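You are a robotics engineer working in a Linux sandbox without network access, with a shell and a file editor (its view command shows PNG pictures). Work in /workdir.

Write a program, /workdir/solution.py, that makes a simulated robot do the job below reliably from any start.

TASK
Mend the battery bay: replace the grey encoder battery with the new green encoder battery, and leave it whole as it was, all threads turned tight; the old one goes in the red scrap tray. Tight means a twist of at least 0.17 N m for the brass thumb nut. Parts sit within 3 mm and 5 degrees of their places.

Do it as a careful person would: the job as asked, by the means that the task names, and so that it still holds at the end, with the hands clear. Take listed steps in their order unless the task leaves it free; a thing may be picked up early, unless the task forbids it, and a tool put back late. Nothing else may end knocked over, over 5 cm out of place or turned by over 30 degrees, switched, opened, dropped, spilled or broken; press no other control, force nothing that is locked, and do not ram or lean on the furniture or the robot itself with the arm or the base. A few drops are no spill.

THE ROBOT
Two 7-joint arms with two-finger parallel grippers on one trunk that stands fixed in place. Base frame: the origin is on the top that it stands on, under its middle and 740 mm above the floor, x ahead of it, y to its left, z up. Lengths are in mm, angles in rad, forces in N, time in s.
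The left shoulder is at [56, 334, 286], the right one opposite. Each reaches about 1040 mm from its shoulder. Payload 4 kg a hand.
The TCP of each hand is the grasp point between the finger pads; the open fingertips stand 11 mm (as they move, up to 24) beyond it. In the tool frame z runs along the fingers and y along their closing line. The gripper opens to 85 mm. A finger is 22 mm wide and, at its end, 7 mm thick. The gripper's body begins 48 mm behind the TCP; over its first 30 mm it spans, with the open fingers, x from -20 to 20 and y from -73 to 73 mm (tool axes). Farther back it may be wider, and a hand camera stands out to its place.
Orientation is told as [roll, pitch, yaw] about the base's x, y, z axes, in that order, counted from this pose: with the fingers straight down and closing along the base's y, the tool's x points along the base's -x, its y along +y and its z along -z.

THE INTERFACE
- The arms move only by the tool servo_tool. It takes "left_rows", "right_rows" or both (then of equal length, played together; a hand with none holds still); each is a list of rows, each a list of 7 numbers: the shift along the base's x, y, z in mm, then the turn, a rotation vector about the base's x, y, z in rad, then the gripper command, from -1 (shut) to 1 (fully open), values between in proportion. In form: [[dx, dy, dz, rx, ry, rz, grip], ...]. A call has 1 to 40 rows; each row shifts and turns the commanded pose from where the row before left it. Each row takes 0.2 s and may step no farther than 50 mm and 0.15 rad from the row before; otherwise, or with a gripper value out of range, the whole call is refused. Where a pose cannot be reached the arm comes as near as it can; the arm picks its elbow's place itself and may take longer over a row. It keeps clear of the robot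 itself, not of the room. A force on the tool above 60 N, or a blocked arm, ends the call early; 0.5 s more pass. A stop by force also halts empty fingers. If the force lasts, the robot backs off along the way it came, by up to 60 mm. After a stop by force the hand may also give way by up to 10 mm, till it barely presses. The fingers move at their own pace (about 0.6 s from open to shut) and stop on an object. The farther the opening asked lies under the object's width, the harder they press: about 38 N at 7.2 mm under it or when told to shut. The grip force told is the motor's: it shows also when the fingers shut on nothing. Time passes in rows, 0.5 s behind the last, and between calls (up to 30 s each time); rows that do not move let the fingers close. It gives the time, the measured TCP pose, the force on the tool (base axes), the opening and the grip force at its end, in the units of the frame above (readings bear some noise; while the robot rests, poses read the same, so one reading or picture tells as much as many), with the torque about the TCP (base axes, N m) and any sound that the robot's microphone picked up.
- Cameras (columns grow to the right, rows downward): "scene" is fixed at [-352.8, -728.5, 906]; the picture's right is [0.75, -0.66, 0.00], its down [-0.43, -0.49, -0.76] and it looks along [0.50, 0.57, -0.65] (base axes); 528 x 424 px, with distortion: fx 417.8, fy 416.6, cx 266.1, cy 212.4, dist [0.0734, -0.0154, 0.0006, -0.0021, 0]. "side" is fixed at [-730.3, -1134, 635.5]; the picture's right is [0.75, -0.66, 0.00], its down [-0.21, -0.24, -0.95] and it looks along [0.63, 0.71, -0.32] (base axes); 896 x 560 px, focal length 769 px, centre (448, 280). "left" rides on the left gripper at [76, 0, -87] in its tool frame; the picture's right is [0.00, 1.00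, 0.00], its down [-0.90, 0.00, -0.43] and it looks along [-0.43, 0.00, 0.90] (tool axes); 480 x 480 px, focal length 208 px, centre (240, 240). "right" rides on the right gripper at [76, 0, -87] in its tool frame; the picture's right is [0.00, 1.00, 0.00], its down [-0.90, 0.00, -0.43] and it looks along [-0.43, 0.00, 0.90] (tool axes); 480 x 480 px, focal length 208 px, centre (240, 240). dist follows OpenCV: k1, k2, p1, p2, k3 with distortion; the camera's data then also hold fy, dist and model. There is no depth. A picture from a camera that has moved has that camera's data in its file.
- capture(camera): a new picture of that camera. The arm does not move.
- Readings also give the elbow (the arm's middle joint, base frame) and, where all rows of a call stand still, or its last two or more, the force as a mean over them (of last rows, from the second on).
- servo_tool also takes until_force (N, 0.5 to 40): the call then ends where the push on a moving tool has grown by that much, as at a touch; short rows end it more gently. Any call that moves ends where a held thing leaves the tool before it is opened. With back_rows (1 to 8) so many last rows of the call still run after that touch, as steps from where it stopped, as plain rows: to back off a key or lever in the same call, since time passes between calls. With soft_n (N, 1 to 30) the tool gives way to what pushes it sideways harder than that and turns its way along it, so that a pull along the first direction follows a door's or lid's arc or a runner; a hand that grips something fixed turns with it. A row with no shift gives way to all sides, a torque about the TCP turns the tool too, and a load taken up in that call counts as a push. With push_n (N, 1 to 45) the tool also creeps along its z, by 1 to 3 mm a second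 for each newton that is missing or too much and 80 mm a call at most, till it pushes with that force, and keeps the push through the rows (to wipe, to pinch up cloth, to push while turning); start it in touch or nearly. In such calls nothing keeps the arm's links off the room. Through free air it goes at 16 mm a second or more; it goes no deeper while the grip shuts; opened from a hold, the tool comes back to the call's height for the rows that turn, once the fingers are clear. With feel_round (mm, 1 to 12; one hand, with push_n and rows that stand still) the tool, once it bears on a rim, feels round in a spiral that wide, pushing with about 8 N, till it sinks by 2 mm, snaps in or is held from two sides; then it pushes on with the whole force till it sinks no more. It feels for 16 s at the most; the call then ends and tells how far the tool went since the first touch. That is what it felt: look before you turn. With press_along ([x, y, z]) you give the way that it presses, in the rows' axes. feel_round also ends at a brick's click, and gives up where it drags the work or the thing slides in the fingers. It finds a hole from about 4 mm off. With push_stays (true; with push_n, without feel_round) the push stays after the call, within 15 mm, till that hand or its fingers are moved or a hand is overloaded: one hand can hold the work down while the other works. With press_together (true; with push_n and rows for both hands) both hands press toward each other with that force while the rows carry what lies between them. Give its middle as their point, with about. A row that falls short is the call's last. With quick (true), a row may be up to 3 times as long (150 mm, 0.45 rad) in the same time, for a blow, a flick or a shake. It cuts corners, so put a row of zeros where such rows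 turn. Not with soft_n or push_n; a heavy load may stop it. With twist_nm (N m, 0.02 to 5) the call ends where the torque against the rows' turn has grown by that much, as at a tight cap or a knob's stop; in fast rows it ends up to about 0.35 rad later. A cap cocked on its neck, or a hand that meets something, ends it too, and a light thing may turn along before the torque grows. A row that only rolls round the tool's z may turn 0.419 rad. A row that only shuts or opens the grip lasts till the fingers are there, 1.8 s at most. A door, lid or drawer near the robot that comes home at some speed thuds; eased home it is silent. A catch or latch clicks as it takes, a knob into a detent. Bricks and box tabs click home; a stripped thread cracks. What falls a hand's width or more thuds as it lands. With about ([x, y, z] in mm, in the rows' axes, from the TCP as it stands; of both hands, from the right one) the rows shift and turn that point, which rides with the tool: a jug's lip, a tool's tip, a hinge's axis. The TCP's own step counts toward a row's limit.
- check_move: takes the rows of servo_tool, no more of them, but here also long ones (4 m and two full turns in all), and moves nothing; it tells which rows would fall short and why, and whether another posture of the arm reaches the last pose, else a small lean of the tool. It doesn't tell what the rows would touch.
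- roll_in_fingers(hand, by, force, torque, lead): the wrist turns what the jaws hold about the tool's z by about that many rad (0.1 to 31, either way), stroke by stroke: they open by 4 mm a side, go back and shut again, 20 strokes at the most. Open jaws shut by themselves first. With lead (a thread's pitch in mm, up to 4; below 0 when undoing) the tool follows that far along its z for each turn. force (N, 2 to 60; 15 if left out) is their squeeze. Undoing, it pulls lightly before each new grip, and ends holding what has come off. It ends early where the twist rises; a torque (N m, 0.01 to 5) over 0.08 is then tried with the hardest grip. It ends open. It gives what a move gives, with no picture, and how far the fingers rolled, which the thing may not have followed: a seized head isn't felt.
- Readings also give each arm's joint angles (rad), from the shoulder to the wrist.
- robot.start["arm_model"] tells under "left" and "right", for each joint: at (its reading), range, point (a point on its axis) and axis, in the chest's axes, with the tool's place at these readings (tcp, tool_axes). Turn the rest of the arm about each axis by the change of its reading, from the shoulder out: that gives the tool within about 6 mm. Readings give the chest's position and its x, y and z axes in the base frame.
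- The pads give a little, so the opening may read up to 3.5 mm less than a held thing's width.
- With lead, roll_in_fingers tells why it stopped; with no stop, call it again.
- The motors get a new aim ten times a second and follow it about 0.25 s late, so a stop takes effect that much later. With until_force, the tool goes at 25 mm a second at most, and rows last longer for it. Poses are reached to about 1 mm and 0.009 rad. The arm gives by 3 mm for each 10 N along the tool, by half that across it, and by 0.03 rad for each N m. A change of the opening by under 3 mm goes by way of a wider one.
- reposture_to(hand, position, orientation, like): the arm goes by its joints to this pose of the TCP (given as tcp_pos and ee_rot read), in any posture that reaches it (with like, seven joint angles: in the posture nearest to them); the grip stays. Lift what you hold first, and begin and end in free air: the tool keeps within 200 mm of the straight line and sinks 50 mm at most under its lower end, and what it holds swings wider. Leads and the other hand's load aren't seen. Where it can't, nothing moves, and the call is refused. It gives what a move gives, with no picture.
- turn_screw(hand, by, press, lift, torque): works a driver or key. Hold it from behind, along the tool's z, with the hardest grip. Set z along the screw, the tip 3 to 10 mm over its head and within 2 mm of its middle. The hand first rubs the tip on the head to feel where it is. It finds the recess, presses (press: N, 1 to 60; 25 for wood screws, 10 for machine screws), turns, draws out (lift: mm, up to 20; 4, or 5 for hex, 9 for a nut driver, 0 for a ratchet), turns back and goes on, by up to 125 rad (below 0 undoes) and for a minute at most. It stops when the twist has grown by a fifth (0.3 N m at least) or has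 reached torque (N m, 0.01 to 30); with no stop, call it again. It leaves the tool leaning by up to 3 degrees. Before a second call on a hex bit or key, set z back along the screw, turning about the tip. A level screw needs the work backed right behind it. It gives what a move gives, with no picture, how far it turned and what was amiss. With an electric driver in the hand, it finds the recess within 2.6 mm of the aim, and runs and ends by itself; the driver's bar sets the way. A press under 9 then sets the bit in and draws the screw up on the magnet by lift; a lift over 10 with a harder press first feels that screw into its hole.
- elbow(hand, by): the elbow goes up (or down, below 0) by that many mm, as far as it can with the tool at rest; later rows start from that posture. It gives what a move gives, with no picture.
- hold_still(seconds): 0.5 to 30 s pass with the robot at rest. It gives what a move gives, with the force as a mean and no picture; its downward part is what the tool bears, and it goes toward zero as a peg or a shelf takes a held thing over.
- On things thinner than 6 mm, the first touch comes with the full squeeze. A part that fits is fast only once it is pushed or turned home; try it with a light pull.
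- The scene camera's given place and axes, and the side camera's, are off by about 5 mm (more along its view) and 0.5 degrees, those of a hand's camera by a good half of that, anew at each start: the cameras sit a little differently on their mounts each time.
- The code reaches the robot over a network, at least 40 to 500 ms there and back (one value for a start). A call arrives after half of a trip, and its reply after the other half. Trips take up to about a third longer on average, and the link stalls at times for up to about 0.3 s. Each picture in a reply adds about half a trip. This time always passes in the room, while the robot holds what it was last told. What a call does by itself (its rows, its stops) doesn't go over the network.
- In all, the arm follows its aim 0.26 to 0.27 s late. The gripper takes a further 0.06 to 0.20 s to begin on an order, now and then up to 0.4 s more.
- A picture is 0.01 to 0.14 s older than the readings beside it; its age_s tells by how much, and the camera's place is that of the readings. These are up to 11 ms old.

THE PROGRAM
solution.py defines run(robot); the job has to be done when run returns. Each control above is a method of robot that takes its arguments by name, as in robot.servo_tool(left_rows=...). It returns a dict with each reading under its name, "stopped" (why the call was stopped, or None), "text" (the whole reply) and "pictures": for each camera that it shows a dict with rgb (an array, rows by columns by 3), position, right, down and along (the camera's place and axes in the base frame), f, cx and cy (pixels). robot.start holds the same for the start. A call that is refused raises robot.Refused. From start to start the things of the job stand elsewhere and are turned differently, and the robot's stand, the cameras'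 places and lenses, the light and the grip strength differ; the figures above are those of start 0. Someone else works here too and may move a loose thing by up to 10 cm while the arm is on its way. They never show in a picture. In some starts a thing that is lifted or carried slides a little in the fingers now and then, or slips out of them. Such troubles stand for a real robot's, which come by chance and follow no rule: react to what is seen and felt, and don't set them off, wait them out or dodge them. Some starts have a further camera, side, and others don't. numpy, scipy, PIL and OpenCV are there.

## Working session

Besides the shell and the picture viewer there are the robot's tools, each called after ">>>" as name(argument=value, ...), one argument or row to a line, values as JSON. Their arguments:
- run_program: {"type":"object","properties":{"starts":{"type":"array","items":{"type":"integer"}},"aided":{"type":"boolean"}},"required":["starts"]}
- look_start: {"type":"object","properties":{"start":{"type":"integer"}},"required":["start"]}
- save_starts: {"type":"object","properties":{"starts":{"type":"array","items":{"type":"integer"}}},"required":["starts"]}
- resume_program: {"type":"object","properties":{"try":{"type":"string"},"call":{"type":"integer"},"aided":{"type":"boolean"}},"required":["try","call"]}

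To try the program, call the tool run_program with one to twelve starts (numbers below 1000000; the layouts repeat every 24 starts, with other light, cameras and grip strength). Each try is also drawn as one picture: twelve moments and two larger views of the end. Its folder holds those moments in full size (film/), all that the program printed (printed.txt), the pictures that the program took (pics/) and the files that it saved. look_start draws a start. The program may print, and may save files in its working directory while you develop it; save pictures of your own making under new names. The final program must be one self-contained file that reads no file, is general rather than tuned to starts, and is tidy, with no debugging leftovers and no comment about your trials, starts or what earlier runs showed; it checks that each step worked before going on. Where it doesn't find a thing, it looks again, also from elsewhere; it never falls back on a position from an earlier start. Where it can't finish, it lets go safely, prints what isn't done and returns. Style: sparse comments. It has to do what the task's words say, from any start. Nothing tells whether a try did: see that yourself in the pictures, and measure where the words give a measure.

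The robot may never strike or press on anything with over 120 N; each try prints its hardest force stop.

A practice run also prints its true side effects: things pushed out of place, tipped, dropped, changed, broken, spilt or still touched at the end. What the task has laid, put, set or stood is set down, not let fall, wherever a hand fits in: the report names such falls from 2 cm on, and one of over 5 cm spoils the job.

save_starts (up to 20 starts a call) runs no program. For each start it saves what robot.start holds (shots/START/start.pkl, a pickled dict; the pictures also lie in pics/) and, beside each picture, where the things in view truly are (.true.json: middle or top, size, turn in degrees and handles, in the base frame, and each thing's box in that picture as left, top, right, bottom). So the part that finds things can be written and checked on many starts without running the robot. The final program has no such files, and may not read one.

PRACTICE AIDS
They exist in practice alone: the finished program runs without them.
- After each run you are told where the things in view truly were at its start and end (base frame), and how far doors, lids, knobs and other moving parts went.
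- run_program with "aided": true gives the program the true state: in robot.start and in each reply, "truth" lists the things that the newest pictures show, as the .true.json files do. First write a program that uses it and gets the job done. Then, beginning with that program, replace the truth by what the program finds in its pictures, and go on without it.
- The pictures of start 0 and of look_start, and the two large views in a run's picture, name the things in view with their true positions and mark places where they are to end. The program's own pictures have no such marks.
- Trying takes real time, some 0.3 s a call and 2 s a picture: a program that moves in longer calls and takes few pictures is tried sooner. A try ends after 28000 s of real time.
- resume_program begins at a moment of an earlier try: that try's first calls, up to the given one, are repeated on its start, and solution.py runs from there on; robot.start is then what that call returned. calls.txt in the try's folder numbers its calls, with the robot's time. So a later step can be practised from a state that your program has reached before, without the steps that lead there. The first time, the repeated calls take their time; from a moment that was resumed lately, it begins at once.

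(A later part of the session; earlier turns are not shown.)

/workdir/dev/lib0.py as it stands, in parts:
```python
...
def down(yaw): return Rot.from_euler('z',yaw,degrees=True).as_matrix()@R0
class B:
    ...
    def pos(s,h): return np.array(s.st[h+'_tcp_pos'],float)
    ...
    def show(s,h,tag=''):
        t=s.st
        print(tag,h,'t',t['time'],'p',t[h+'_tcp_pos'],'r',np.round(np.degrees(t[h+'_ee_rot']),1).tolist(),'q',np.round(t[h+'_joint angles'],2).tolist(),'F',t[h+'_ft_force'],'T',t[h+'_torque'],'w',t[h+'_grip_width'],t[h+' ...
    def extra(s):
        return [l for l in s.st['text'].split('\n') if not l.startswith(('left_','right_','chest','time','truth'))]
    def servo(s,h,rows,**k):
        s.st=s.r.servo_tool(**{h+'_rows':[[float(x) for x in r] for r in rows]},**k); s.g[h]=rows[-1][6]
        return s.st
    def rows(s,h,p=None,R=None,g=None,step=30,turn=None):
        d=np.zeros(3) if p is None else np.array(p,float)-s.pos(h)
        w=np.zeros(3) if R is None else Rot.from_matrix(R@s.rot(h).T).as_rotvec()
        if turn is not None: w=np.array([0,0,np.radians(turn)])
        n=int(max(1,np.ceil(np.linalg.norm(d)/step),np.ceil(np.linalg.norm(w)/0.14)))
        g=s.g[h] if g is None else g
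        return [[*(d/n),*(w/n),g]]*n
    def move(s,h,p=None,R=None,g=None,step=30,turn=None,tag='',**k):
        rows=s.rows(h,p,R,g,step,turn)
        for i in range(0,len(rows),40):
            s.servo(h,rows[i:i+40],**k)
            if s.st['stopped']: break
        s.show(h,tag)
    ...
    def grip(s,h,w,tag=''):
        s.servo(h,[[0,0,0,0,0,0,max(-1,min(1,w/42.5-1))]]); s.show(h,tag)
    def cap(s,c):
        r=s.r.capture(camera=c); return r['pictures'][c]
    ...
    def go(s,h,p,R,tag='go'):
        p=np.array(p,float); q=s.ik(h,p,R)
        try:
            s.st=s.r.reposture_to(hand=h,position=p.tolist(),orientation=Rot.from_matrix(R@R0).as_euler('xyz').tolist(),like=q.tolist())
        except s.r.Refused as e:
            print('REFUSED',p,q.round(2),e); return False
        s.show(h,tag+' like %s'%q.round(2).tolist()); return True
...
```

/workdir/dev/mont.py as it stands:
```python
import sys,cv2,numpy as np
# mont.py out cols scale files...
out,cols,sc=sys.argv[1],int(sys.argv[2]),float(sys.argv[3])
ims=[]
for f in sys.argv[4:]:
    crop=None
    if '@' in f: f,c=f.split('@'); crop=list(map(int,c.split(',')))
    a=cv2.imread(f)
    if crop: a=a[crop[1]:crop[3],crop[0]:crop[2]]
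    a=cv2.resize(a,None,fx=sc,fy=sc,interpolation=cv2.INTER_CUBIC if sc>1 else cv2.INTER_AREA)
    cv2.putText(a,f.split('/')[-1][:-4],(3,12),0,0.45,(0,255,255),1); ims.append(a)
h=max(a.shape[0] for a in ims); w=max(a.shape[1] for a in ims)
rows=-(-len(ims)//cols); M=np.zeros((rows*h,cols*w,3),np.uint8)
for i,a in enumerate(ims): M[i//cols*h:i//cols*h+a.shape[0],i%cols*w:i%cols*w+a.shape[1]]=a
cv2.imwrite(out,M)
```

>>> resume_program(
  try="004_start0",
  call=22,
  aided=true,
)

```text
start 0: the program ran to its end; ended at 440 s after 15 calls; force stops 0; side effects: eb nut1 is still touched; picture: runs/005_start0/film.png
truly, at the start (base frame, mm): battery cover middle [115.0, 0.0, 87.0], turned -90.0 degrees; green encoder battery middle [43.0, -235.0, 13.0], turned -67.0 degrees; brass thumb nut middle [115.0, 56.0, 90.0], turned -90.0 degrees; brass thumb nut middle [115.0, -56.0, 90.0], turned -90.0 degrees; grey encoder battery middle [115.0, 0.0, 63.0], turned -90.0 degrees; gripper leaflet middle [214.0, -690.0, 133.0], turned -90.0 degrees; carton leaflet middle [234.0, 910.0, 133.0], turned -90.0 degrees; red tape gun middle [-86.0, 644.0, 29.0], turned 10.0 degrees
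truly, at the end (base frame, mm): battery cover middle [115.0, 0.0, 87.0], turned -90.0 degrees; green encoder battery middle [43.0, -235.0, 13.0], turned -67.0 degrees; brass thumb nut middle [115.0, 56.0, 90.0], turned -90.0 degrees; brass thumb nut middle [115.0, -56.0, 132.0], turned -68.0 degrees; grey encoder battery middle [115.0, 0.0, 63.0], turned -90.0 degrees; battery leaflet middle [266.0, 88.0, 128.0], turned -89.0 degrees; scrap tray middle [44.0, 165.0, 13.0], turned -109.0 degrees; gripper leaflet middle [214.0, -690.0, 133.0], turned -90.0 degrees; blue air fitting middle [10.0, -470.0, 13.0], turned -90.0 degrees
-0.02, 0.01] w 38.0 0.1 stop None ['fingers rolled: -6.283', 'strokes: 4']
   TRUE brass thumb nut [115.0, 56.0, 90.0] -90.0 0
   TRUE brass thumb nut [115.0, -56.0, 95.0] 121.0 0
roll {'by': -6.28, 'force': 15, 'lead': -1.0} left t 229.3 p [114.6, -55.8, 111.9] r [0.8, -0.5, -59.5] q [1.96, 0.53, 0.72, 2.0, -0.48, 0.78, -3.06] F [-0.3, -0.1, -0.7] T [0.0, 0.0, -0.02] w 38.0 0.0 stop None ['fingers rolled: -6.283', 'strokes: 3']
   TRUE brass thumb nut [115.0, 56.0, 90.0] -90.0 0
   TRUE brass thumb nut [115.0, -56.0, 96.0] 120.0 0
roll {'by': -6.28, 'force': 15, 'lead': -1.0} left t 307.5 p [115.0, -55.7, 113.2] r [-0.2, 0.6, 124.0] q [1.4, 0.46, -0.05, 1.99, 0.05, 0.69, -0.5] F [0.7, 0.2, -0.7] T [-0.01, -0.02, -0.02] w 36.8 0.0 stop it turns too hard, or the strokes slip, at about 0.66 N m ['fingers rolled: -6.126', 'strokes: 9', 'stopped: it turns too hard, or the strokes slip, at about 0.66 N m']
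   TRUE brass thumb nut [115.0, 56.0, 90.0] -90.0 0
   TRUE brass thumb nut [115.0, -56.0, 96.0] 92.0 0
roll {'by': -6.28, 'force': 15, 'lead': -1.0} left t 393.3 p [114.7, -56.0, 113.8] r [-0.4, -0.2, 64.5] q [1.1, 0.51, -0.45, 1.97, 0.33, 0.74, 0.26] F [0.3, 0.1, 0.3] T [0.03, 0.01, 0.02] w 36.1 0.0 stop None ['fingers rolled: -5.219', 'strokes: 9']
   TRUE brass thumb nut [115.0, 56.0, 90.0] -90.0 0
   TRUE brass thumb nut [115.0, -56.0, 96.0] 134.0 0
roll {'by': -6.28, 'force': 15, 'lead': -1.0} left t 428.8 p [115.4, -56.1, 119.8] r [0.5, 0.3, -111.7] q [1.82, 0.48, 0.53, 1.99, -0.33, 0.76, -2.29] F [0.7, -0.3, -0.8] T [-0.02, -0.01, -0.01] w 23.3 37.9 stop it has come off its thread and is still held ['fingers rolled: -6.283', 'strokes: 5', 'stopped: it has come off its thread and is still held']
   TRUE brass thumb nut [115.0, 56.0, 90.0] -90.0 0
   TRUE brass thumb nut [115.0, -56.0, 102.0] 90.0 1
 left t 431.0 p [114.6, -56.4, 145.2] r [0.5, 0.3, -111.7] q [1.85, 0.43, 0.56, 1.96, -0.29, 0.83, -2.33] F [-0.2, 0.0, -0.2] T [0.0, -0.01, -0.01] w 23.3 13.0 stop None ["left joints allow a turn about the tool's z of: [6.283, -1.222]"]
   TRUE brass thumb nut [115.0, 56.0, 90.0] -90.0 0
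   TRUE brass thumb nut [115.0, -57.0, 128.0] 90.0 1
go like [1.43, 0.39, 0.0, 1.93, -0.0, 0.82, 0.14] left t 439.3 p [114.9, -56.5, 149.9] r [0.0, -0.2, 90.2] q [1.4, 0.4, -0.03, 1.93, 0.02, 0.82, 0.13] F [-0.6, 0.3, -0.5] T [-0.01, 0.01, 0.0] w 23.3 13.0 stop None []
   TRUE brass thumb nut [115.0, 56.0, 90.0] -90.0 0
   TRUE brass thumb nut [115.0, -56.0, 132.0] -68.0 1
```

```bash
cd /workdir/dev; sed -i "s/if not l.startswith(('left_','right_','chest','time','truth'))/if not l.startswith(('left_','right_','chest','time','truth','left joints','right joints','stopped'))/" lib0.py
cat >> lib0.py <<'E'
    def brief(s,h,tag=''):
        t=s.st
        print(tag,'t',t['time'],'p',t[h+'_tcp_pos'],'yaw',round(np.degrees(t[h+'_ee_rot'][2]),1),'q3',t[h+'_joint angles'][2],'F',t[h+'_ft_force'],'T',t[h+'_torque'],'w',t[h+'_grip_width'],t[h+'_gripper_force'],t['stopped'] or '',s.extra() or '')
    def tr(s,name,near=None):
        r=s.r.capture(camera='side' if near is None else near)
        print('    TRUE',[(t['centre'],t['yaw'],t['tilt']) for t in r['truth'] if name in t['name'] and 'centre' in t])
E
cat > e4.py <<'E'
def run(robot):
    b=B.__new__(B); b.r=robot; b.st=robot.hold_still(seconds=0.5); b.g={'left':40/42.5-1,'right':1}; h='left'
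    b.show=b.brief
    b.move(h,[115,-56,108],turn=-75)
    z=108
    G=lambda w:w/42.5-1
    a=np.radians(150)
    for i in range(19):
        b.servo(h,[[0,0,0,0,0,0,G(15 if i==0 else 20)]])
        b.servo(h,[[0,0,a/7/2/np.pi,0,0,a/7,b.g[h]]]*7,twist_nm=0.6); b.brief(h,'turned %.2f'%((i+1)*150/360))
        z+=150/360
        if i>=12:
            b.tr('thumb',h)
            b.servo(h,[[0,0,1,0,0,0,b.g[h]]]*2+[[0,0,0,0,0,0,b.g[h]]]*2); b.brief(h,'  pull')
            if b.st[h+'_ft_force'][2]>-2: break
            b.servo(h,[[0,0,-2,0,0,0,b.g[h]]])
        b.servo(h,[[0,0,0,0,0,0,G(34)]])
        d=np.array([115,-56,z])-b.pos(h); w=np.radians(15)-b.st[h+'_ee_rot'][2]
        b.servo(h,[[0,0,0,0,0,w/7,b.g[h]]]*7)
        b.servo(h,b.rows(h,[115,-56,z],down(15)))
        if i<3: b.brief(h,'  back')
    b.move(h,b.pos(h)+[0,0,20],step=4,until_force=8); b.tr('thumb',h)
E
cat lib0.py e4.py > ../solution.py; sed -n 12,18p ../runs/004_start0/calls.txt
```

```text
12 28.2 s servo_tool
13 28.5 s capture
14 30.1 s servo_tool
15 30.3 s capture
16 31.5 s servo_tool
17 31.7 s capture
18 43.6 s roll_in_fingers
```

>>> resume_program(
  try="004_start0",
  call=12,
  aided=true,
)

```text
start 0: the program crashed; ended at 28 s after 0 calls; force stops 0; side effects: none; picture: runs/006_start0/film.png
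truly, at the start (base frame, mm): battery cover middle [115.0, 0.0, 87.0], turned -90.0 degrees; green encoder battery middle [43.0, -235.0, 13.0], turned -67.0 degrees; brass thumb nut middle [115.0, 56.0, 90.0], turned -90.0 degrees; brass thumb nut middle [115.0, -56.0, 90.0], turned -90.0 degrees; grey encoder battery middle [115.0, 0.0, 63.0], turned -90.0 degrees; gripper leaflet middle [214.0, -690.0, 133.0], turned -90.0 degrees; carton leaflet middle [234.0, 910.0, 133.0], turned -90.0 degrees; red tape gun middle [-86.0, 644.0, 29.0], turned 10.0 degrees
truly, at the end (base frame, mm): battery cover middle [115.0, 0.0, 87.0], turned -90.0 degrees; green encoder battery middle [43.0, -235.0, 13.0], turned -67.0 degrees; brass thumb nut middle [115.0, 56.0, 90.0], turned -90.0 degrees; brass thumb nut middle [115.0, -56.0, 90.0], turned -90.0 degrees; grey encoder battery middle [115.0, 0.0, 63.0], turned -90.0 degrees; battery leaflet middle [266.0, 88.0, 128.0], turned -89.0 degrees; scrap tray middle [44.0, 165.0, 13.0], turned -109.0 degrees; gripper leaflet middle [214.0, -690.0, 133.0], turned -90.0 degrees; blue air fitting middle [10.0, -470.0, 13.0], turned -90.0 degrees
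Traceback (most recent call last):
  File "solution.py", line 78
    def brief(s,h,tag=''):
IndentationError: unexpected indent
```

```bash
cd /workdir; cat runs/006*/printed.txt | cut -c1-220 | head -24
```

```text
Traceback (most recent call last):
  File "solution.py", line 78
    def brief(s,h,tag=''):
IndentationError: unexpected indent
```

```bash
cd /workdir/dev; (grep '^ARM=' lib0.py; grep -v '^ARM=' lib0.py) > t && mv t lib0.py; cat lib0.py e4.py > ../solution.py; python3 -m py_compile ../solution.py
```

```text
(no output)
```

>>> resume_program(
  try="004_start0",
  call=12,
  aided=true,
)

```text
start 0: the program ran to its end; ended at 185 s after 92 calls; force stops 0; side effects: eb nut1 is still touched; picture: runs/007_start0/film.png
truly, at the start (base frame, mm): battery cover middle [115.0, 0.0, 87.0], turned -90.0 degrees; green encoder battery middle [43.0, -235.0, 13.0], turned -67.0 degrees; brass thumb nut middle [115.0, 56.0, 90.0], turned -90.0 degrees; brass thumb nut middle [115.0, -56.0, 90.0], turned -90.0 degrees; grey encoder battery middle [115.0, 0.0, 63.0], turned -90.0 degrees; gripper leaflet middle [214.0, -690.0, 133.0], turned -90.0 degrees; carton leaflet middle [234.0, 910.0, 133.0], turned -90.0 degrees; red tape gun middle [-86.0, 644.0, 29.0], turned 10.0 degrees
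truly, at the end (base frame, mm): battery cover middle [115.0, 0.0, 87.0], turned -90.0 degrees; green encoder battery middle [43.0, -235.0, 13.0], turned -67.0 degrees; brass thumb nut middle [115.0, 56.0, 90.0], turned -90.0 degrees; brass thumb nut middle [114.0, -56.0, 119.0], turned 8.0 degrees; grey encoder battery middle [115.0, 0.0, 63.0], turned -90.0 degrees; battery leaflet middle [266.0, 88.0, 128.0], turned -89.0 degrees; scrap tray middle [44.0, 165.0, 13.0], turned -109.0 degrees; gripper leaflet middle [214.0, -690.0, 133.0], turned -90.0 degrees; blue air fitting middle [10.0, -470.0, 13.0], turned -90.0 degrees
 34.5 0.1  
turned 1.67 t 63.6 p [114.9, -56.1, 109.1] yaw 165.2 q3 1.056 F [1.7, 4.1, -5.0] T [-0.04, 0.05, -0.03] w 24.6 17.1  
turned 2.08 t 73.5 p [115.6, -56.0, 109.7] yaw 165.2 q3 1.061 F [4.5, 1.4, -4.2] T [-0.03, -0.04, -0.02] w 24.7 18.1  
turned 2.50 t 82.8 p [115.2, -56.1, 110.1] yaw 165.7 q3 1.061 F [3.8, 1.4, -0.4] T [-0.06, -0.08, -0.01] w 23.1 10.9  
turned 2.92 t 91.9 p [114.4, -55.9, 110.6] yaw 165.8 q3 1.061 F [0.5, 3.2, -1.3] T [0.03, -0.08, -0.03] w 23.3 13.7  
turned 3.33 t 100.3 p [112.5, -55.0, 110.6] yaw 165.0 q3 1.054 F [-2.4, -2.9, 0.4] T [-0.04, 0.1, 0.01] w 23.1 12.6  
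turned 3.75 t 109.7 p [115.6, -56.3, 111.1] yaw 165.6 q3 1.058 F [3.3, -0.2, -0.1] T [-0.09, 0.0, -0.01] w 24.6 16.7  
turned 4.17 t 118.2 p [115.5, -56.2, 111.8] yaw 165.2 q3 1.052 F [2.7, -3.0, 0.2] T [-0.1, -0.01, -0.06] w 24.9 18.5  
turned 4.58 t 127.4 p [115.8, -56.2, 112.1] yaw 165.4 q3 1.063 F [3.9, 0.3, 0.1] T [-0.04, -0.04, -0.02] w 23.1 14.1  
turned 5.00 t 136.7 p [113.6, -55.8, 112.4] yaw 165.1 q3 1.056 F [0.2, -1.9, -1.3] T [-0.1, 0.07, 0.02] w 23.2 13.5  
turned 5.42 t 144.9 p [113.6, -55.4, 112.0] yaw 165.1 q3 1.058 F [-3.3, -0.2, -0.1] T [-0.06, 0.12, 0.02] w 23.4 13.8  
    TRUE [([115.0, 56.0, 90.0], -90.0, 0), ([115.0, -56.0, 95.0], -37.0, 0)]
  pull t 146.8 p [113.6, -55.4, 112.1] yaw 165.1 q3 1.058 F [-2.7, -1.1, -4.4] T [-0.03, 0.03, 0.03] w 23.4 13.1  
turned 5.83 t 156.2 p [114.0, -55.6, 112.8] yaw 165.2 q3 1.054 F [0.2, -1.6, -2.2] T [-0.03, 0.08, -0.01] w 23.2 13.8  
    TRUE [([115.0, 56.0, 90.0], -90.0, 0), ([115.0, -56.0, 96.0], 98.0, 0)]
  pull t 158.2 p [114.0, -55.6, 112.8] yaw 165.1 q3 1.052 F [-2.3, -1.6, -4.2] T [-0.05, 0.08, 0.02] w 23.2 12.8  
turned 6.25 t 167.7 p [114.1, -55.5, 113.4] yaw 165.5 q3 1.059 F [2.6, -1.7, 0.0] T [-0.07, 0.03, 0.0] w 23.3 13.4  
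    TRUE [([115.0, 56.0, 90.0], -90.0, 0), ([115.0, -56.0, 96.0], -127.0, 0)]
  pull t 169.5 p [114.1, -55.5, 113.4] yaw 165.3 q3 1.056 F [1.0, -0.2, -3.0] T [-0.01, -0.02, 0.01] w 23.3 13.2  
turned 6.67 t 180.5 p [115.2, -56.1, 113.8] yaw 165.7 q3 1.065 F [1.0, 0.7, -0.2] T [0.01, -0.03, 0.01] w 22.5 13.2  
    TRUE [([115.0, 56.0, 90.0], -90.0, 0), ([115.0, -56.0, 97.0], 8.0, 0)]
  pull t 182.3 p [115.1, -55.9, 115.8] yaw 165.5 q3 1.065 F [-0.2, 0.5, -0.5] T [-0.01, 0.0, 0.0] w 22.5 13.6  
 t 184.3 p [114.7, -55.7, 136.3] yaw 165.5 q3 1.101 F [-0.4, -0.7, 0.6] T [-0.01, 0.04, 0.0] w 22.5 13.1  
    TRUE [([115.0, 56.0, 90.0], -90.0, 0), ([114.0, -56.0, 119.0], 8.0, 0)]
```

```bash
cd /workdir; cat runs/007*/printed.txt | cut -c1-200 | head -20
```

```text
 t 32.2 p [114.7, -56.3, 108.6] yaw 14.9 q3 -0.393 F [0.9, -1.3, 0.3] T [0.05, 0.0, -0.03] w 40.3 0.2  
turned 0.42 t 36.4 p [115.2, -55.9, 108.4] yaw 165.3 q3 1.061 F [2.6, -0.6, -0.6] T [0.0, 0.08, 0.02] w 23.1 36.5  
  back t 41.2 p [114.6, -55.4, 108.1] yaw 14.8 q3 -0.944 F [0.4, 0.1, 0.4] T [0.01, 0.0, 0.02] w 34.1 0.0  
turned 0.83 t 44.9 p [112.8, -55.4, 108.4] yaw 165.4 q3 1.054 F [-0.2, 1.1, -2.1] T [-0.07, 0.08, 0.02] w 23.2 13.3  
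  back t 49.7 p [115.0, -55.3, 108.8] yaw 15.1 q3 -0.944 F [0.3, -0.3, -0.3] T [0.02, 0.03, 0.02] w 34.3 0.1  
turned 1.25 t 53.6 p [113.9, -55.7, 108.8] yaw 165.1 q3 1.054 F [1.3, 1.6, 0.0] T [-0.04, 0.08, 0.03] w 23.2 12.9  
  back t 59.0 p [114.7, -56.6, 108.7] yaw 14.9 q3 -0.946 F [0.2, 0.0, 0.2] T [-0.02, 0.01, 0.02] w 34.5 0.1  
turned 1.67 t 63.6 p [114.9, -56.1, 109.1] yaw 165.2 q3 1.056 F [1.7, 4.1, -5.0] T [-0.04, 0.05, -0.03] w 24.6 17.1  
turned 2.08 t 73.5 p [115.6, -56.0, 109.7] yaw 165.2 q3 1.061 F [4.5, 1.4, -4.2] T [-0.03, -0.04, -0.02] w 24.7 18.1  
turned 2.50 t 82.8 p [115.2, -56.1, 110.1] yaw 165.7 q3 1.061 F [3.8, 1.4, -0.4] T [-0.06, -0.08, -0.01] w 23.1 10.9  
turned 2.92 t 91.9 p [114.4, -55.9, 110.6] yaw 165.8 q3 1.061 F [0.5, 3.2, -1.3] T [0.03, -0.08, -0.03] w 23.3 13.7  
turned 3.33 t 100.3 p [112.5, -55.0, 110.6] yaw 165.0 q3 1.054 F [-2.4, -2.9, 0.4] T [-0.04, 0.1, 0.01] w 23.1 12.6  
turned 3.75 t 109.7 p [115.6, -56.3, 111.1] yaw 165.6 q3 1.058 F [3.3, -0.2, -0.1] T [-0.09, 0.0, -0.01] w 24.6 16.7  
turned 4.17 t 118.2 p [115.5, -56.2, 111.8] yaw 165.2 q3 1.052 F [2.7, -3.0, 0.2] T [-0.1, -0.01, -0.06] w 24.9 18.5  
turned 4.58 t 127.4 p [115.8, -56.2, 112.1] yaw 165.4 q3 1.063 F [3.9, 0.3, 0.1] T [-0.04, -0.04, -0.02] w 23.1 14.1  
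turned 5.00 t 136.7 p [113.6, -55.8, 112.4] yaw 165.1 q3 1.056 F [0.2, -1.9, -1.3] T [-0.1, 0.07, 0.02] w 23.2 13.5  
turned 5.42 t 144.9 p [113.6, -55.4, 112.0] yaw 165.1 q3 1.058 F [-3.3, -0.2, -0.1] T [-0.06, 0.12, 0.02] w 23.4 13.8  
    TRUE [([115.0, 56.0, 90.0], -90.0, 0), ([115.0, -56.0, 95.0], -37.0, 0)]
  pull t 146.8 p [113.6, -55.4, 112.1] yaw 165.1 q3 1.058 F [-2.7, -1.1, -4.4] T [-0.03, 0.03, 0.03] w 23.4 13.1  
turned 5.83 t 156.2 p [114.0, -55.6, 112.8] yaw 165.2 q3 1.054 F [0.2, -1.6, -2.2] T [-0.03, 0.08, -0.01] w 23.2 13.8  
```

```bash
cd /workdir; tail -2 runs/007_start0/calls.txt; python3 - <<'E'
import pickle
for s in range(24):
    d=pickle.load(open(f'shots/{s}/start.pkl','rb'))
    print(s,[(c,p['f'],p['cx'],p['rgb'].shape[:2],'dist' in p) for c,p in d['pictures'].items() if c in('left','right')], d['left_joint angles'] if s in (5,15,18,19) else '', d['left_ee_rot'] if s in (5,15,18) else '',d['right_joint angles'] if s in (5,19) else '')
E
cd dev; cat > e5.py <<'E'
G=lambda w:w/42.5-1
def undo(b,h,y):
    b.go(h,[115,y,150],down(90)); b.grip(h,36); b.cap(h)
    b.move(h,[115,y,150],turn=-90); b.cap(h)
    b.move(h,[115,y,108],down(0),step=10)
    z=108;a=np.pi;n=16
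    for i in range(15):
        b.servo(h,[[0,0,0,0,0,0,G(15 if i==0 else 19)]]+[[0,0,a/n/2/np.pi,0,0,a/n,G(15 if i==0 else 19)]]*n,twist_nm=0.6); b.brief(h,'turned %.2f'%((i+1)/2))
        z+=.5
        if i>=10:
            b.servo(h,[[0,0,1,0,0,0,b.g[h]]]*2+[[0,0,0,0,0,0,b.g[h]]]*2); b.brief(h,'  pull')
            if b.st[h+'_ft_force'][2]>-2: break
            b.servo(h,[[0,0,-2,0,0,0,b.g[h]]])
        b.servo(h,[[0,0,0,0,0,0,G(34)]]+[[0,0,0,0,0,-a/n,G(34)]]*n)
        if i<3: b.brief(h,'  back')
    b.move(h,b.pos(h)+[0,0,20],step=4,until_force=8); b.tr('thumb',h)
def put(b,h,x,y,z,yaw=90,w=45,name='thumb'):
    b.move(h,[x,y,150],down(yaw)); b.cap(h)
    b.move(h,[x,y,z+12],down(yaw))
    b.move(h,[x,y,z-8],down(yaw),step=2,until_force=3,tag='touch'); b.tr(name,h)
    b.grip(h,w); b.move(h,[x,y,z+40]); b.tr(name,h); b.move(h,[x,y,150]); b.cap(h)
def run(robot):
    b=B.__new__(B); b.r=robot; b.st=robot.hold_still(seconds=0.5); b.g={'left':G(19),'right':1}; h='left'
    b.show=b.brief
    b.move(h,[115,-56,150],down(90))
    b.st=robot.elbow(hand=h,by=200); b.show(h,'elbow'); print(b.st['left_joint angles'])
    put(b,h,150,-130,26)
    for ra in (0.08,0.15,0.2,0.25):
        n=int(1.5/ra)
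        b.servo(h,[[0,0,0,0,0,1.5/n,b.g[h]]]*n); b.show(h,'ra %s'%ra)
        b.servo(h,[[0,0,0,0,0,-1.5/n,b.g[h]]]*n); b.show(h,'   back')
    undo(b,h,56)
    b.move(h,[115,56,150],down(90))
    put(b,h,100,-130,26)
    b.go(h,[115,0,150],down(90)); b.grip(h,30); b.cap(h)
    b.move(h,[115,0,108],down(90),step=10); b.cap(h)
    b.grip(h,0); b.tr('cover',h)
    b.move(h,[115,0,130],down(90),step=4,until_force=10); b.tr('cover',h)
    b.move(h,[115,0,150],down(90)); b.cap('side')
    b.move(h,[140,-200,150],down(90))
    put(b,h,165,-195,31,yaw=180,w=35,name='cover')
    b.move(h,[115,0,150],down(180)); b.grip(h,85); b.cap(h); b.cap('side')
    b.go(h,[115,0,150],down(90)); b.cap(h); b.cap('side')
    b.move(h,[115,0,150],down(0)); b.cap(h); b.cap('side'); b.cap('scene')
    b.move(h,[115,0,150],down(90)); b.grip(h,44)
    b.move(h,[115,0,85],down(90),step=5,until_force=5); b.cap(h)
    b.grip(h,15); b.tr('grey',h)
    b.move(h,[115,0,110],down(90),step=3,until_force=25); b.tr('grey',h)
    b.move(h,[115,0,150],down(90)); b.cap(h)
E
cat lib0.py e5.py > ../solution.py; python3 -m py_compile ../solution.py
```

```text
103 184.3 s servo_tool
104 184.5 s capture
0 [('right', 207.8, 240.0, (480, 480), False), ('left', 207.8, 240.0, (480, 480), False)]   
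1 [('right', 207.8, 240.0, (480, 480), False), ('left', 207.8, 240.0, (480, 480), False)]   
2 [('right', 207.8, 240.0, (480, 480), False), ('left', 207.8, 240.0, (480, 480), False)]   
3 [('right', 207.8, 240.0, (480, 480), False), ('left', 207.8, 240.0, (480, 480), False)]   
4 [('right', 207.8, 240.0, (480, 480), False), ('left', 207.8, 240.0, (480, 480), False)]   
5 [('right', 207.8, 240.0, (480, 480), False), ('left', 207.8, 240.0, (480, 480), False)] [1.199, 0.082, 0.702, 1.791, -0.056, 1.288, 2.658] [0.0, 0.0, 0.0] [-0.791, 0.098, 0.028, 1.974, -0.003, 1.07, -2.321]
6 [('right', 207.8, 240.0, (480, 480), False), ('left', 207.8, 240.0, (480, 480), False)]   
7 [('right', 207.8, 240.0, (480, 480), False), ('left', 207.8, 240.0, (480, 480), False)]   
8 [('right', 207.8, 240.0, (480, 480), False), ('left', 207.8, 240.0, (480, 480), False)]   
9 [('right', 207.8, 240.0, (480, 480), False), ('left', 207.8, 240.0, (480, 480), False)]   
10 [('right', 207.8, 240.0, (480, 480), False), ('left', 207.8, 240.0, (480, 480), False)]   
11 [('right', 207.8, 240.0, (480, 480), False), ('left', 207.8, 240.0, (480, 480), False)]   
12 [('right', 207.8, 240.0, (480, 480), False), ('left', 207.8, 240.0, (480, 480), False)]   
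13 [('right', 207.8, 240.0, (480, 480), False), ('left', 207.8, 240.0, (480, 480), False)]   
14 [('right', 207.8, 240.0, (480, 480), False), ('left', 207.8, 240.0, (480, 480), False)]   
15 [('right', 207.8, 240.0, (480, 480), False), ('left', 207.8, 240.0, (480, 480), False)] [0.478, -0.049, 0.007, 1.651, 0.0, 1.541, 2.672] [0.0, 0.0, 0.0] 
16 [('right', 207.8, 240.0, (480, 480), False), ('left', 207.8, 240.0, (480, 480), False)]   
17 [('right', 207.8, 240.0, (480, 480), False), ('left', 207.8, 240.0, (480, 480), False)]   
18 [('right', 207.8, 240.0, (480, 480), False), ('left', 207.8, 240.0, (480, 480), False)] [0.25, 0.044, -0.307, 1.56, 0.014, 1.539, 2.585] [0.0, 0.0, 0.0] 
19 [('right', 207.8, 240.0, (480, 480), False), ('left', 207.8, 240.0, (480, 480), False)] [-0.703, 0.096, 0.124, 1.976, -0.014, 1.07, -2.309]  [-0.794, 0.098, 0.023, 1.972, -0.002, 1.07, -2.321]
20 [('right', 207.8, 240.0, (480, 480), False), ('left', 207.8, 240.0, (480, 480), False)]   
21 [('right', 207.8, 240.0, (480, 480), False), ('left', 207.8, 240.0, (480, 480), False)]   
22 [('right', 207.8, 240.0, (480, 480), False), ('left', 207.8, 240.0, (480, 480), False)]   
23 [('right', 207.8, 240.0, (480, 480), False), ('left', 207.8, 240.0, (480, 480), False)]   
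```

>>> resume_program(
  try="007_start0",
  call=104,
  aided=true,
)

```text
start 0: the program ran to its end; ended at 420 s after 113 calls; force stops 0; side effects: eb flat is still touched; picture: runs/008_start0/film.png
truly, at the start (base frame, mm): battery cover middle [115.0, 0.0, 87.0], turned -90.0 degrees; green encoder battery middle [43.0, -235.0, 13.0], turned -67.0 degrees; brass thumb nut middle [115.0, 56.0, 90.0], turned -90.0 degrees; brass thumb nut middle [115.0, -56.0, 90.0], turned -90.0 degrees; grey encoder battery middle [115.0, 0.0, 63.0], turned -90.0 degrees; gripper leaflet middle [214.0, -690.0, 133.0], turned -90.0 degrees; carton leaflet middle [234.0, 910.0, 133.0], turned -90.0 degrees; red tape gun middle [-86.0, 644.0, 29.0], turned 10.0 degrees
truly, at the end (base frame, mm): battery cover middle [166.0, -196.0, 10.0], turned 0.0 degrees; green encoder battery middle [43.0, -235.0, 13.0], turned -67.0 degrees; brass thumb nut middle [100.0, -130.0, 8.0], turned 4.0 degrees; brass thumb nut middle [151.0, -128.0, 8.0], turned -68.0 degrees; grey encoder battery middle [114.0, 0.0, 129.0], turned -91.0 degrees; battery leaflet middle [266.0, 88.0, 128.0], turned -89.0 degrees; scrap tray middle [44.0, 165.0, 13.0], turned -109.0 degrees; gripper leaflet middle [214.0, -690.0, 133.0], turned -90.0 degrees
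TRUE [([114.0, 0.0, 87.0], -90.0, 0)]
 t 375.9 p [116.6, -1.1, 131.0] yaw 90.0 q3 -0.038 F [0.1, 0.3, -0.8] T [-0.01, 0.02, -0.03] w 14.0 37.6  
    TRUE [([116.0, -2.0, 110.0], -90.0, 0)]
 t 377.1 p [114.7, 0.7, 150.3] yaw 90.0 q3 -0.044 F [0.8, -0.8, -0.4] T [0.03, 0.0, 0.0] w 14.0 37.9  
 t 379.5 p [139.4, -200.2, 149.2] yaw 90.0 q3 -0.017 F [1.1, -0.1, -0.4] T [-0.01, -0.02, -0.02] w 14.0 37.6  
 t 382.7 p [164.7, -195.6, 150.8] yaw 179.7 q3 0.382 F [0.9, -0.1, -1.4] T [0.01, 0.03, -0.01] w 14.0 37.5  
 t 384.7 p [164.9, -195.2, 43.4] yaw -179.9 q3 0.323 F [0.2, -0.3, -0.7] T [0.02, 0.03, -0.03] w 14.0 38.0  
touch t 387.1 p [165.4, -196.5, 30.5] yaw -179.8 q3 0.316 F [-0.5, 0.4, 0.3] T [-0.01, -0.07, 0.03] w 14.0 38.4 stopped in row 9 (left hand): the force on the tool changed by as much as was asked; the commanded pose now lies on the row's line, as far along as the tool got 
    TRUE [([166.0, -197.0, 10.0], 0.0, 0)]
 t 388.8 p [164.7, -196.0, 30.5] yaw -179.9 q3 0.316 F [0.5, 0.3, 0.4] T [-0.02, -0.03, -0.04] w 35.3 0.1  
 t 389.9 p [165.7, -194.2, 71.8] yaw -179.8 q3 0.335 F [-0.7, 0.5, -0.1] T [0.01, -0.02, 0.01] w 35.3 0.1  
    TRUE [([166.0, -196.0, 10.0], 0.0, 0)]
 t 391.7 p [165.8, -194.8, 150.0] yaw -179.9 q3 0.361 F [0.2, 0.1, 0.7] T [-0.04, 0.01, 0.04] w 35.3 0.1  
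 t 394.2 p [114.0, -0.1, 150.3] yaw -179.8 q3 0.401 F [-0.8, 0.5, 0.3] T [-0.02, -0.02, -0.01] w 35.3 0.0  
 t 395.6 p [114.1, -0.4, 150.0] yaw -179.9 q3 0.401 F [-0.4, 1.0, -0.3] T [0.01, 0.01, -0.01] w 84.8 0.1  
go like [1.4, 0.29, 0.0, 2.1, -0.0, 0.75, 0.17] t 401.1 p [115.0, -0.1, 149.8] yaw 90.2 q3 0.003 F [-0.4, -0.6, 0.2] T [-0.01, 0.0, 0.01] w 84.8 0.2  
 t 404.9 p [114.7, 0.4, 149.8] yaw -0.3 q3 -0.36 F [0.7, 0.7, -0.1] T [-0.01, -0.02, 0.02] w 84.8 0.1  
 t 408.9 p [115.3, -0.0, 149.9] yaw 90.2 q3 0.003 F [0.4, 0.2, 0.0] T [0.04, -0.01, 0.0] w 84.8 0.1  
 t 410.2 p [115.5, 0.6, 149.4] yaw 90.1 q3 0.003 F [0.1, -0.6, 0.0] T [-0.01, 0.02, 0.01] w 43.9 0.1  
 t 413.6 p [115.1, 0.2, 84.4] yaw 90.1 q3 -0.007 F [-0.1, 0.3, -0.5] T [-0.01, -0.02, -0.06] w 43.9 0.0  
 t 415.3 p [115.0, 0.1, 84.5] yaw 90.1 q3 -0.005 F [-0.8, 0.0, 0.7] T [0.02, -0.04, -0.01] w 29.8 37.6  
    TRUE [([115.0, 0.0, 63.0], -90.0, 0)]
 t 418.1 p [115.5, 0.2, 110.5] yaw 90.1 q3 -0.01 F [0.2, -0.1, -0.7] T [-0.02, -0.01, -0.01] w 29.8 38.1  ['heard: pop']
    TRUE [([116.0, 0.0, 89.0], -90.0, 0)]
 t 419.6 p [114.4, 0.5, 150.9] yaw 89.6 q3 -0.023 F [0.5, -0.7, -1.0] T [0.01, 0.0, -0.04] w 29.8 38.4
```

```bash
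cd /workdir; cat runs/008*/printed.txt | cut -c1-260 | head -62
```

```text
 t 188.5 p [115.4, -55.5, 151.0] yaw 89.8 q3 0.757 F [1.0, -0.6, -0.8] T [0.0, -0.03, 0.01] w 22.8 18.7  
elbow t 189.8 p [115.4, -55.5, 150.2] yaw 90.0 q3 0.656 F [0.8, 0.3, -1.3] T [-0.01, 0.0, -0.02] w 22.8 18.0  ['left hand out of reach, approached as far as the arm can: row 1']
[1.913, 0.436, 0.656, 1.953, -0.339, 0.86, 0.492]
 t 191.1 p [149.7, -132.3, 150.5] yaw 89.9 q3 0.597 F [1.3, -0.3, -0.6] T [-0.01, -0.01, -0.06] w 22.8 18.8  
 t 192.9 p [149.2, -128.3, 36.9] yaw 89.9 q3 0.501 F [-0.2, -0.1, -0.9] T [-0.04, -0.01, 0.01] w 22.8 18.1  
touch t 195.5 p [151.2, -128.8, 25.3] yaw 89.9 q3 0.482 F [0.2, 0.6, 0.5] T [0.01, 0.0, 0.0] w 22.8 17.5 stopped in row 9 (left hand): the force on the tool changed by as much as was asked; the commanded pose now lies on the row's line, as far along as the too
    TRUE [([115.0, 56.0, 90.0], -90.0, 0), ([151.0, -128.0, 8.0], -68.0, 1)]
 t 196.9 p [151.2, -128.8, 25.3] yaw 89.9 q3 0.482 F [0.3, -0.1, 0.6] T [0.0, 0.0, -0.01] w 45.1 0.0  
 t 198.0 p [149.6, -130.6, 66.1] yaw 89.9 q3 0.522 F [-0.6, -0.3, -0.1] T [0.02, 0.01, -0.02] w 45.1 0.1  
    TRUE [([115.0, 56.0, 90.0], -90.0, 0), ([151.0, -128.0, 8.0], -68.0, 0)]
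 t 199.7 p [150.4, -130.6, 150.7] yaw 89.9 q3 0.609 F [0.3, -0.3, -0.5] T [0.01, 0.0, 0.01] w 45.1 0.0  
ra 0.08 t 204.3 p [149.2, -130.2, 150.0] yaw 175.7 q3 1.004 F [0.1, -0.2, 0.1] T [0.0, 0.0, -0.01] w 45.1 0.0  
   back t 208.6 p [149.8, -130.3, 151.0] yaw 90.0 q3 0.597 F [-0.5, 0.4, -0.6] T [0.01, 0.02, 0.02] w 45.1 0.0  
ra 0.15 t 211.3 p [149.1, -129.9, 149.4] yaw 176.3 q3 0.986 F [-0.7, -0.1, -0.1] T [0.01, 0.0, 0.0] w 45.1 0.1  
   back t 214.1 p [149.9, -130.2, 150.0] yaw 89.9 q3 0.607 F [-1.2, -0.2, -0.4] T [0.01, 0.01, 0.02] w 45.1 0.0  
ra 0.2 t 216.2 p [149.1, -130.0, 148.9] yaw 176.3 q3 0.986 F [-0.1, -0.7, -0.4] T [0.0, 0.0, 0.0] w 45.1 0.1  
   back t 218.3 p [149.5, -130.0, 150.6] yaw 90.0 q3 0.613 F [-0.3, 0.6, 0.2] T [-0.02, 0.0, 0.01] w 45.1 0.1  
ra 0.25 t 220.4 p [149.2, -130.3, 149.5] yaw 176.0 q3 1.019 F [0.1, 0.3, 0.3] T [0.0, -0.01, 0.03] w 45.1 0.0  
   back t 222.5 p [149.0, -129.9, 149.6] yaw 89.8 q3 -0.159 F [0.0, -0.2, -0.7] T [0.04, 0.02, -0.02] w 45.1 0.1  
go like [1.37, 0.18, 0.0, 2.26, -0.0, 0.7, 0.2] t 224.9 p [114.4, 56.6, 150.0] yaw 89.9 q3 0.023 F [-0.4, 0.1, -0.2] T [-0.03, 0.0, 0.03] w 45.1 0.0  
 t 226.1 p [115.4, 55.7, 149.9] yaw 89.9 q3 0.021 F [-0.3, -0.4, 0.2] T [0.0, 0.02, -0.01] w 36.6 0.1  
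 t 229.5 p [115.3, 55.7, 149.9] yaw 0.0 q3 -0.246 F [-0.3, -0.2, -0.4] T [0.03, -0.02, 0.0] w 36.6 0.1  
 t 231.6 p [114.6, 55.9, 106.7] yaw 0.2 q3 -0.227 F [-0.3, 0.8, -0.6] T [0.02, -0.01, 0.01] w 36.6 0.1  
turned 0.50 t 235.9 p [115.4, 56.1, 107.4] yaw -179.7 q3 0.588 F [3.7, -0.9, 0.4] T [0.0, -0.01, 0.0] w 24.7 31.0  
  back t 240.2 p [114.6, 56.9, 108.3] yaw -0.2 q3 -0.227 F [0.4, -0.5, -0.6] T [0.05, 0.0, -0.02] w 33.7 0.0  
turned 1.00 t 245.1 p [115.2, 56.2, 108.4] yaw -179.8 q3 0.583 F [2.0, -1.5, 3.1] T [-0.03, -0.05, -0.01] w 24.7 22.4  
  back t 249.9 p [114.5, 57.0, 107.0] yaw -0.1 q3 -0.253 F [0.2, -0.3, 0.1] T [0.02, 0.03, -0.02] w 33.9 0.1  
turned 1.50 t 254.4 p [115.3, 55.9, 107.9] yaw -179.7 q3 0.567 F [0.7, -3.7, 0.4] T [0.06, 0.02, -0.02] w 24.8 22.8  
  back t 259.2 p [113.9, 56.4, 107.9] yaw -0.1 q3 -0.271 F [-0.3, 0.0, -0.5] T [0.04, 0.01, 0.0] w 33.7 0.0  
turned 2.00 t 263.6 p [116.0, 56.0, 108.5] yaw -180.0 q3 0.553 F [2.4, -1.8, 0.4] T [-0.08, -0.05, -0.01] w 25.0 21.6  
turned 2.50 t 273.0 p [115.6, 56.2, 108.5] yaw -179.7 q3 0.55 F [2.4, -1.5, 2.6] T [0.11, 0.02, 0.01] w 24.9 22.3  
turned 3.00 t 281.9 p [114.9, 56.1, 109.1] yaw -179.5 q3 0.541 F [2.0, -1.1, 2.7] T [0.06, 0.0, -0.03] w 24.7 22.3  
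turned 3.50 t 290.8 p [115.6, 56.2, 108.1] yaw -179.6 q3 0.525 F [2.5, -1.8, -0.2] T [-0.02, -0.02, -0.05] w 25.0 21.7  
turned 4.00 t 299.4 p [115.1, 56.0, 108.8] yaw -179.5 q3 0.525 F [2.6, -1.5, 2.6] T [0.04, -0.01, -0.02] w 24.7 22.2  
turned 4.50 t 308.7 p [114.9, 56.3, 108.3] yaw -179.6 q3 0.438 F [-2.4, -1.4, 0.1] T [0.05, -0.02, -0.03] w 24.9 22.3  
turned 5.00 t 317.7 p [115.1, 55.9, 108.7] yaw -179.9 q3 0.431 F [2.1, -0.7, 2.0] T [0.09, -0.02, 0.01] w 24.9 22.2  
turned 5.50 t 326.6 p [115.3, 56.2, 108.5] yaw -179.6 q3 0.431 F [2.9, -1.8, 0.1] T [0.04, -0.01, -0.04] w 24.7 22.0  
  pull t 328.1 p [115.2, 56.2, 108.5] yaw -179.4 q3 0.433 F [3.6, -2.4, -3.1] T [0.03, -0.02, -0.01] w 24.7 22.4  
turned 6.00 t 338.0 p [115.3, 56.1, 108.1] yaw 180.0 q3 0.424 F [0.3, -0.2, 0.6] T [0.01, 0.01, 0.0] w 24.6 22.1  
  pull t 339.5 p [115.3, 56.1, 108.1] yaw -179.9 q3 0.424 F [1.0, -0.7, -6.8] T [0.0, -0.01, 0.01] w 24.6 21.8  
turned 6.50 t 349.3 p [115.1, 56.4, 108.2] yaw -179.6 q3 0.426 F [3.2, -2.1, -0.7] T [-0.07, -0.02, 0.01] w 25.1 22.0  
  pull t 350.9 p [115.3, 56.3, 108.9] yaw -179.6 q3 0.428 F [3.2, -1.9, -0.6] T [-0.03, -0.06, -0.03] w 25.1 22.6  
 t 352.6 p [114.9, 56.5, 130.7] yaw 180.0 q3 0.452 F [-0.3, 0.1, -0.4] T [-0.01, 0.01, 0.02] w 25.1 22.3  
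    TRUE [([114.0, 56.0, 119.0], 93.0, 0), ([151.0, -128.0, 8.0], -68.0, 0)]
 t 356.0 p [114.5, 57.2, 149.4] yaw 89.9 q3 0.143 F [0.4, 0.6, -0.5] T [0.0, 0.01, 0.03] w 25.1 22.2  
 t 358.1 p [99.8, -130.5, 150.5] yaw 89.9 q3 0.136 F [-0.7, -1.0, -1.2] T [-0.02, -0.01, 0.03] w 25.1 21.9  
 t 360.0 p [101.5, -129.0, 37.0] yaw 90.0 q3 0.119 F [-1.3, 0.2, 0.0] T [-0.01, 0.0, 0.0] w 25.1 22.1  
touch t 362.6 p [100.0, -130.8, 23.9] yaw 90.0 q3 0.112 F [-0.1, -0.1, 0.6] T [0.03, -0.03, 0.0] w 25.1 22.6 stopped in row 9 (left hand): the force on the tool changed by as much as was asked; the commanded pose now lies on the row's line, as far along as the
    TRUE [([100.0, -130.0, 12.0], 3.0, 0), ([151.0, -128.0, 8.0], -68.0, 0)]
 t 364.0 p [99.9, -130.8, 23.8] yaw 90.0 q3 0.112 F [0.0, 0.0, 0.8] T [-0.01, 0.04, -0.02] w 44.8 0.0  
 t 365.1 p [99.7, -129.9, 66.3] yaw 90.0 q3 0.127 F [-0.3, -0.1, -0.3] T [0.02, 0.0, -0.01] w 44.8 0.0  
    TRUE [([100.0, -130.0, 8.0], 4.0, 0), ([151.0, -128.0, 8.0], -68.0, 0)]
 t 366.8 p [99.6, -129.5, 151.8] yaw 90.0 q3 0.134 F [-0.9, -0.3, 0.0] T [0.02, 0.02, 0.0] w 44.8 0.0  
go like [1.4, 0.29, 0.0, 2.1, -0.0, 0.75, 0.17] t 369.0 p [114.8, 0.2, 149.9] yaw 90.0 q3 -0.026 F [-0.1, -0.2, -0.3] T [0.02, 0.01, 0.0] w 44.8 0.1  
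 t 370.1 p [114.9, 0.3, 149.9] yaw 90.0 q3 -0.026 F [0.0, -0.3, -0.3] T [-0.01, 0.01, 0.01] w 29.6 0.2  
 t 372.2 p [114.0, 0.9, 107.0] yaw 90.0 q3 -0.03 F [-0.2, 0.1, -0.2] T [0.0, -0.01, 0.02] w 29.6 0.0  
 t 373.6 p [114.3, 0.6, 107.4] yaw 90.0 q3 -0.033 F [1.6, -0.3, -0.1] T [-0.03, 0.02, 0.01] w 14.0 38.3  
    TRUE [([114.0, 0.0, 87.0], -90.0, 0)]
 t 375.9 p [116.6, -1.1, 131.0] yaw 90.0 q3 -0.038 F [0.1, 0.3, -0.8] T [-0.01, 0.02, -0.03] w 14.0 37.6  
    TRUE [([116.0, -2.0, 110.0], -90.0, 0)]
 t 377.1 p [114.7, 0.7, 150.3] yaw 90.0 q3 -0.044 F [0.8, -0.8, -0.4] T [0.03, 0.0, 0.0] w 14.0 37.9  
 t 379.5 p [139.4, -200.2, 149.2] yaw 90.0 q3 -0.017 F [1.1, -0.1, -0.4] T [-0.01, -0.02, -0.02] w 14.0 37.6  
```

```bash
cd /workdir/runs/008_start0/pics; ls *.png | tr '\n' ' '; python3 /workdir/dev/mont.py /tmp/m.png 3 2 $(ls *left.png | tail -12 | sed -n '1p;3p;5,8p;10,12p' | sed 's/$/@80,110,400,400/')
```

```text
131_left.png 137_left.png 140_left.png 143_left.png 146_left.png 159_left.png 161_left.png 201_left.png 205_left.png 208_left.png 211_left.png 213_left.png 216_left.png 218_left.png 220_left.png 223_left.png 225_side.png 228_left.png 231_left.png 234_left.png 236_left.png 239_left.png 241_side.png 243_left.png 244_side.png 246_left.png 247_side.png 248_scene.png 252_left.png 254_left.png 256_left.png 258_left.png 
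```

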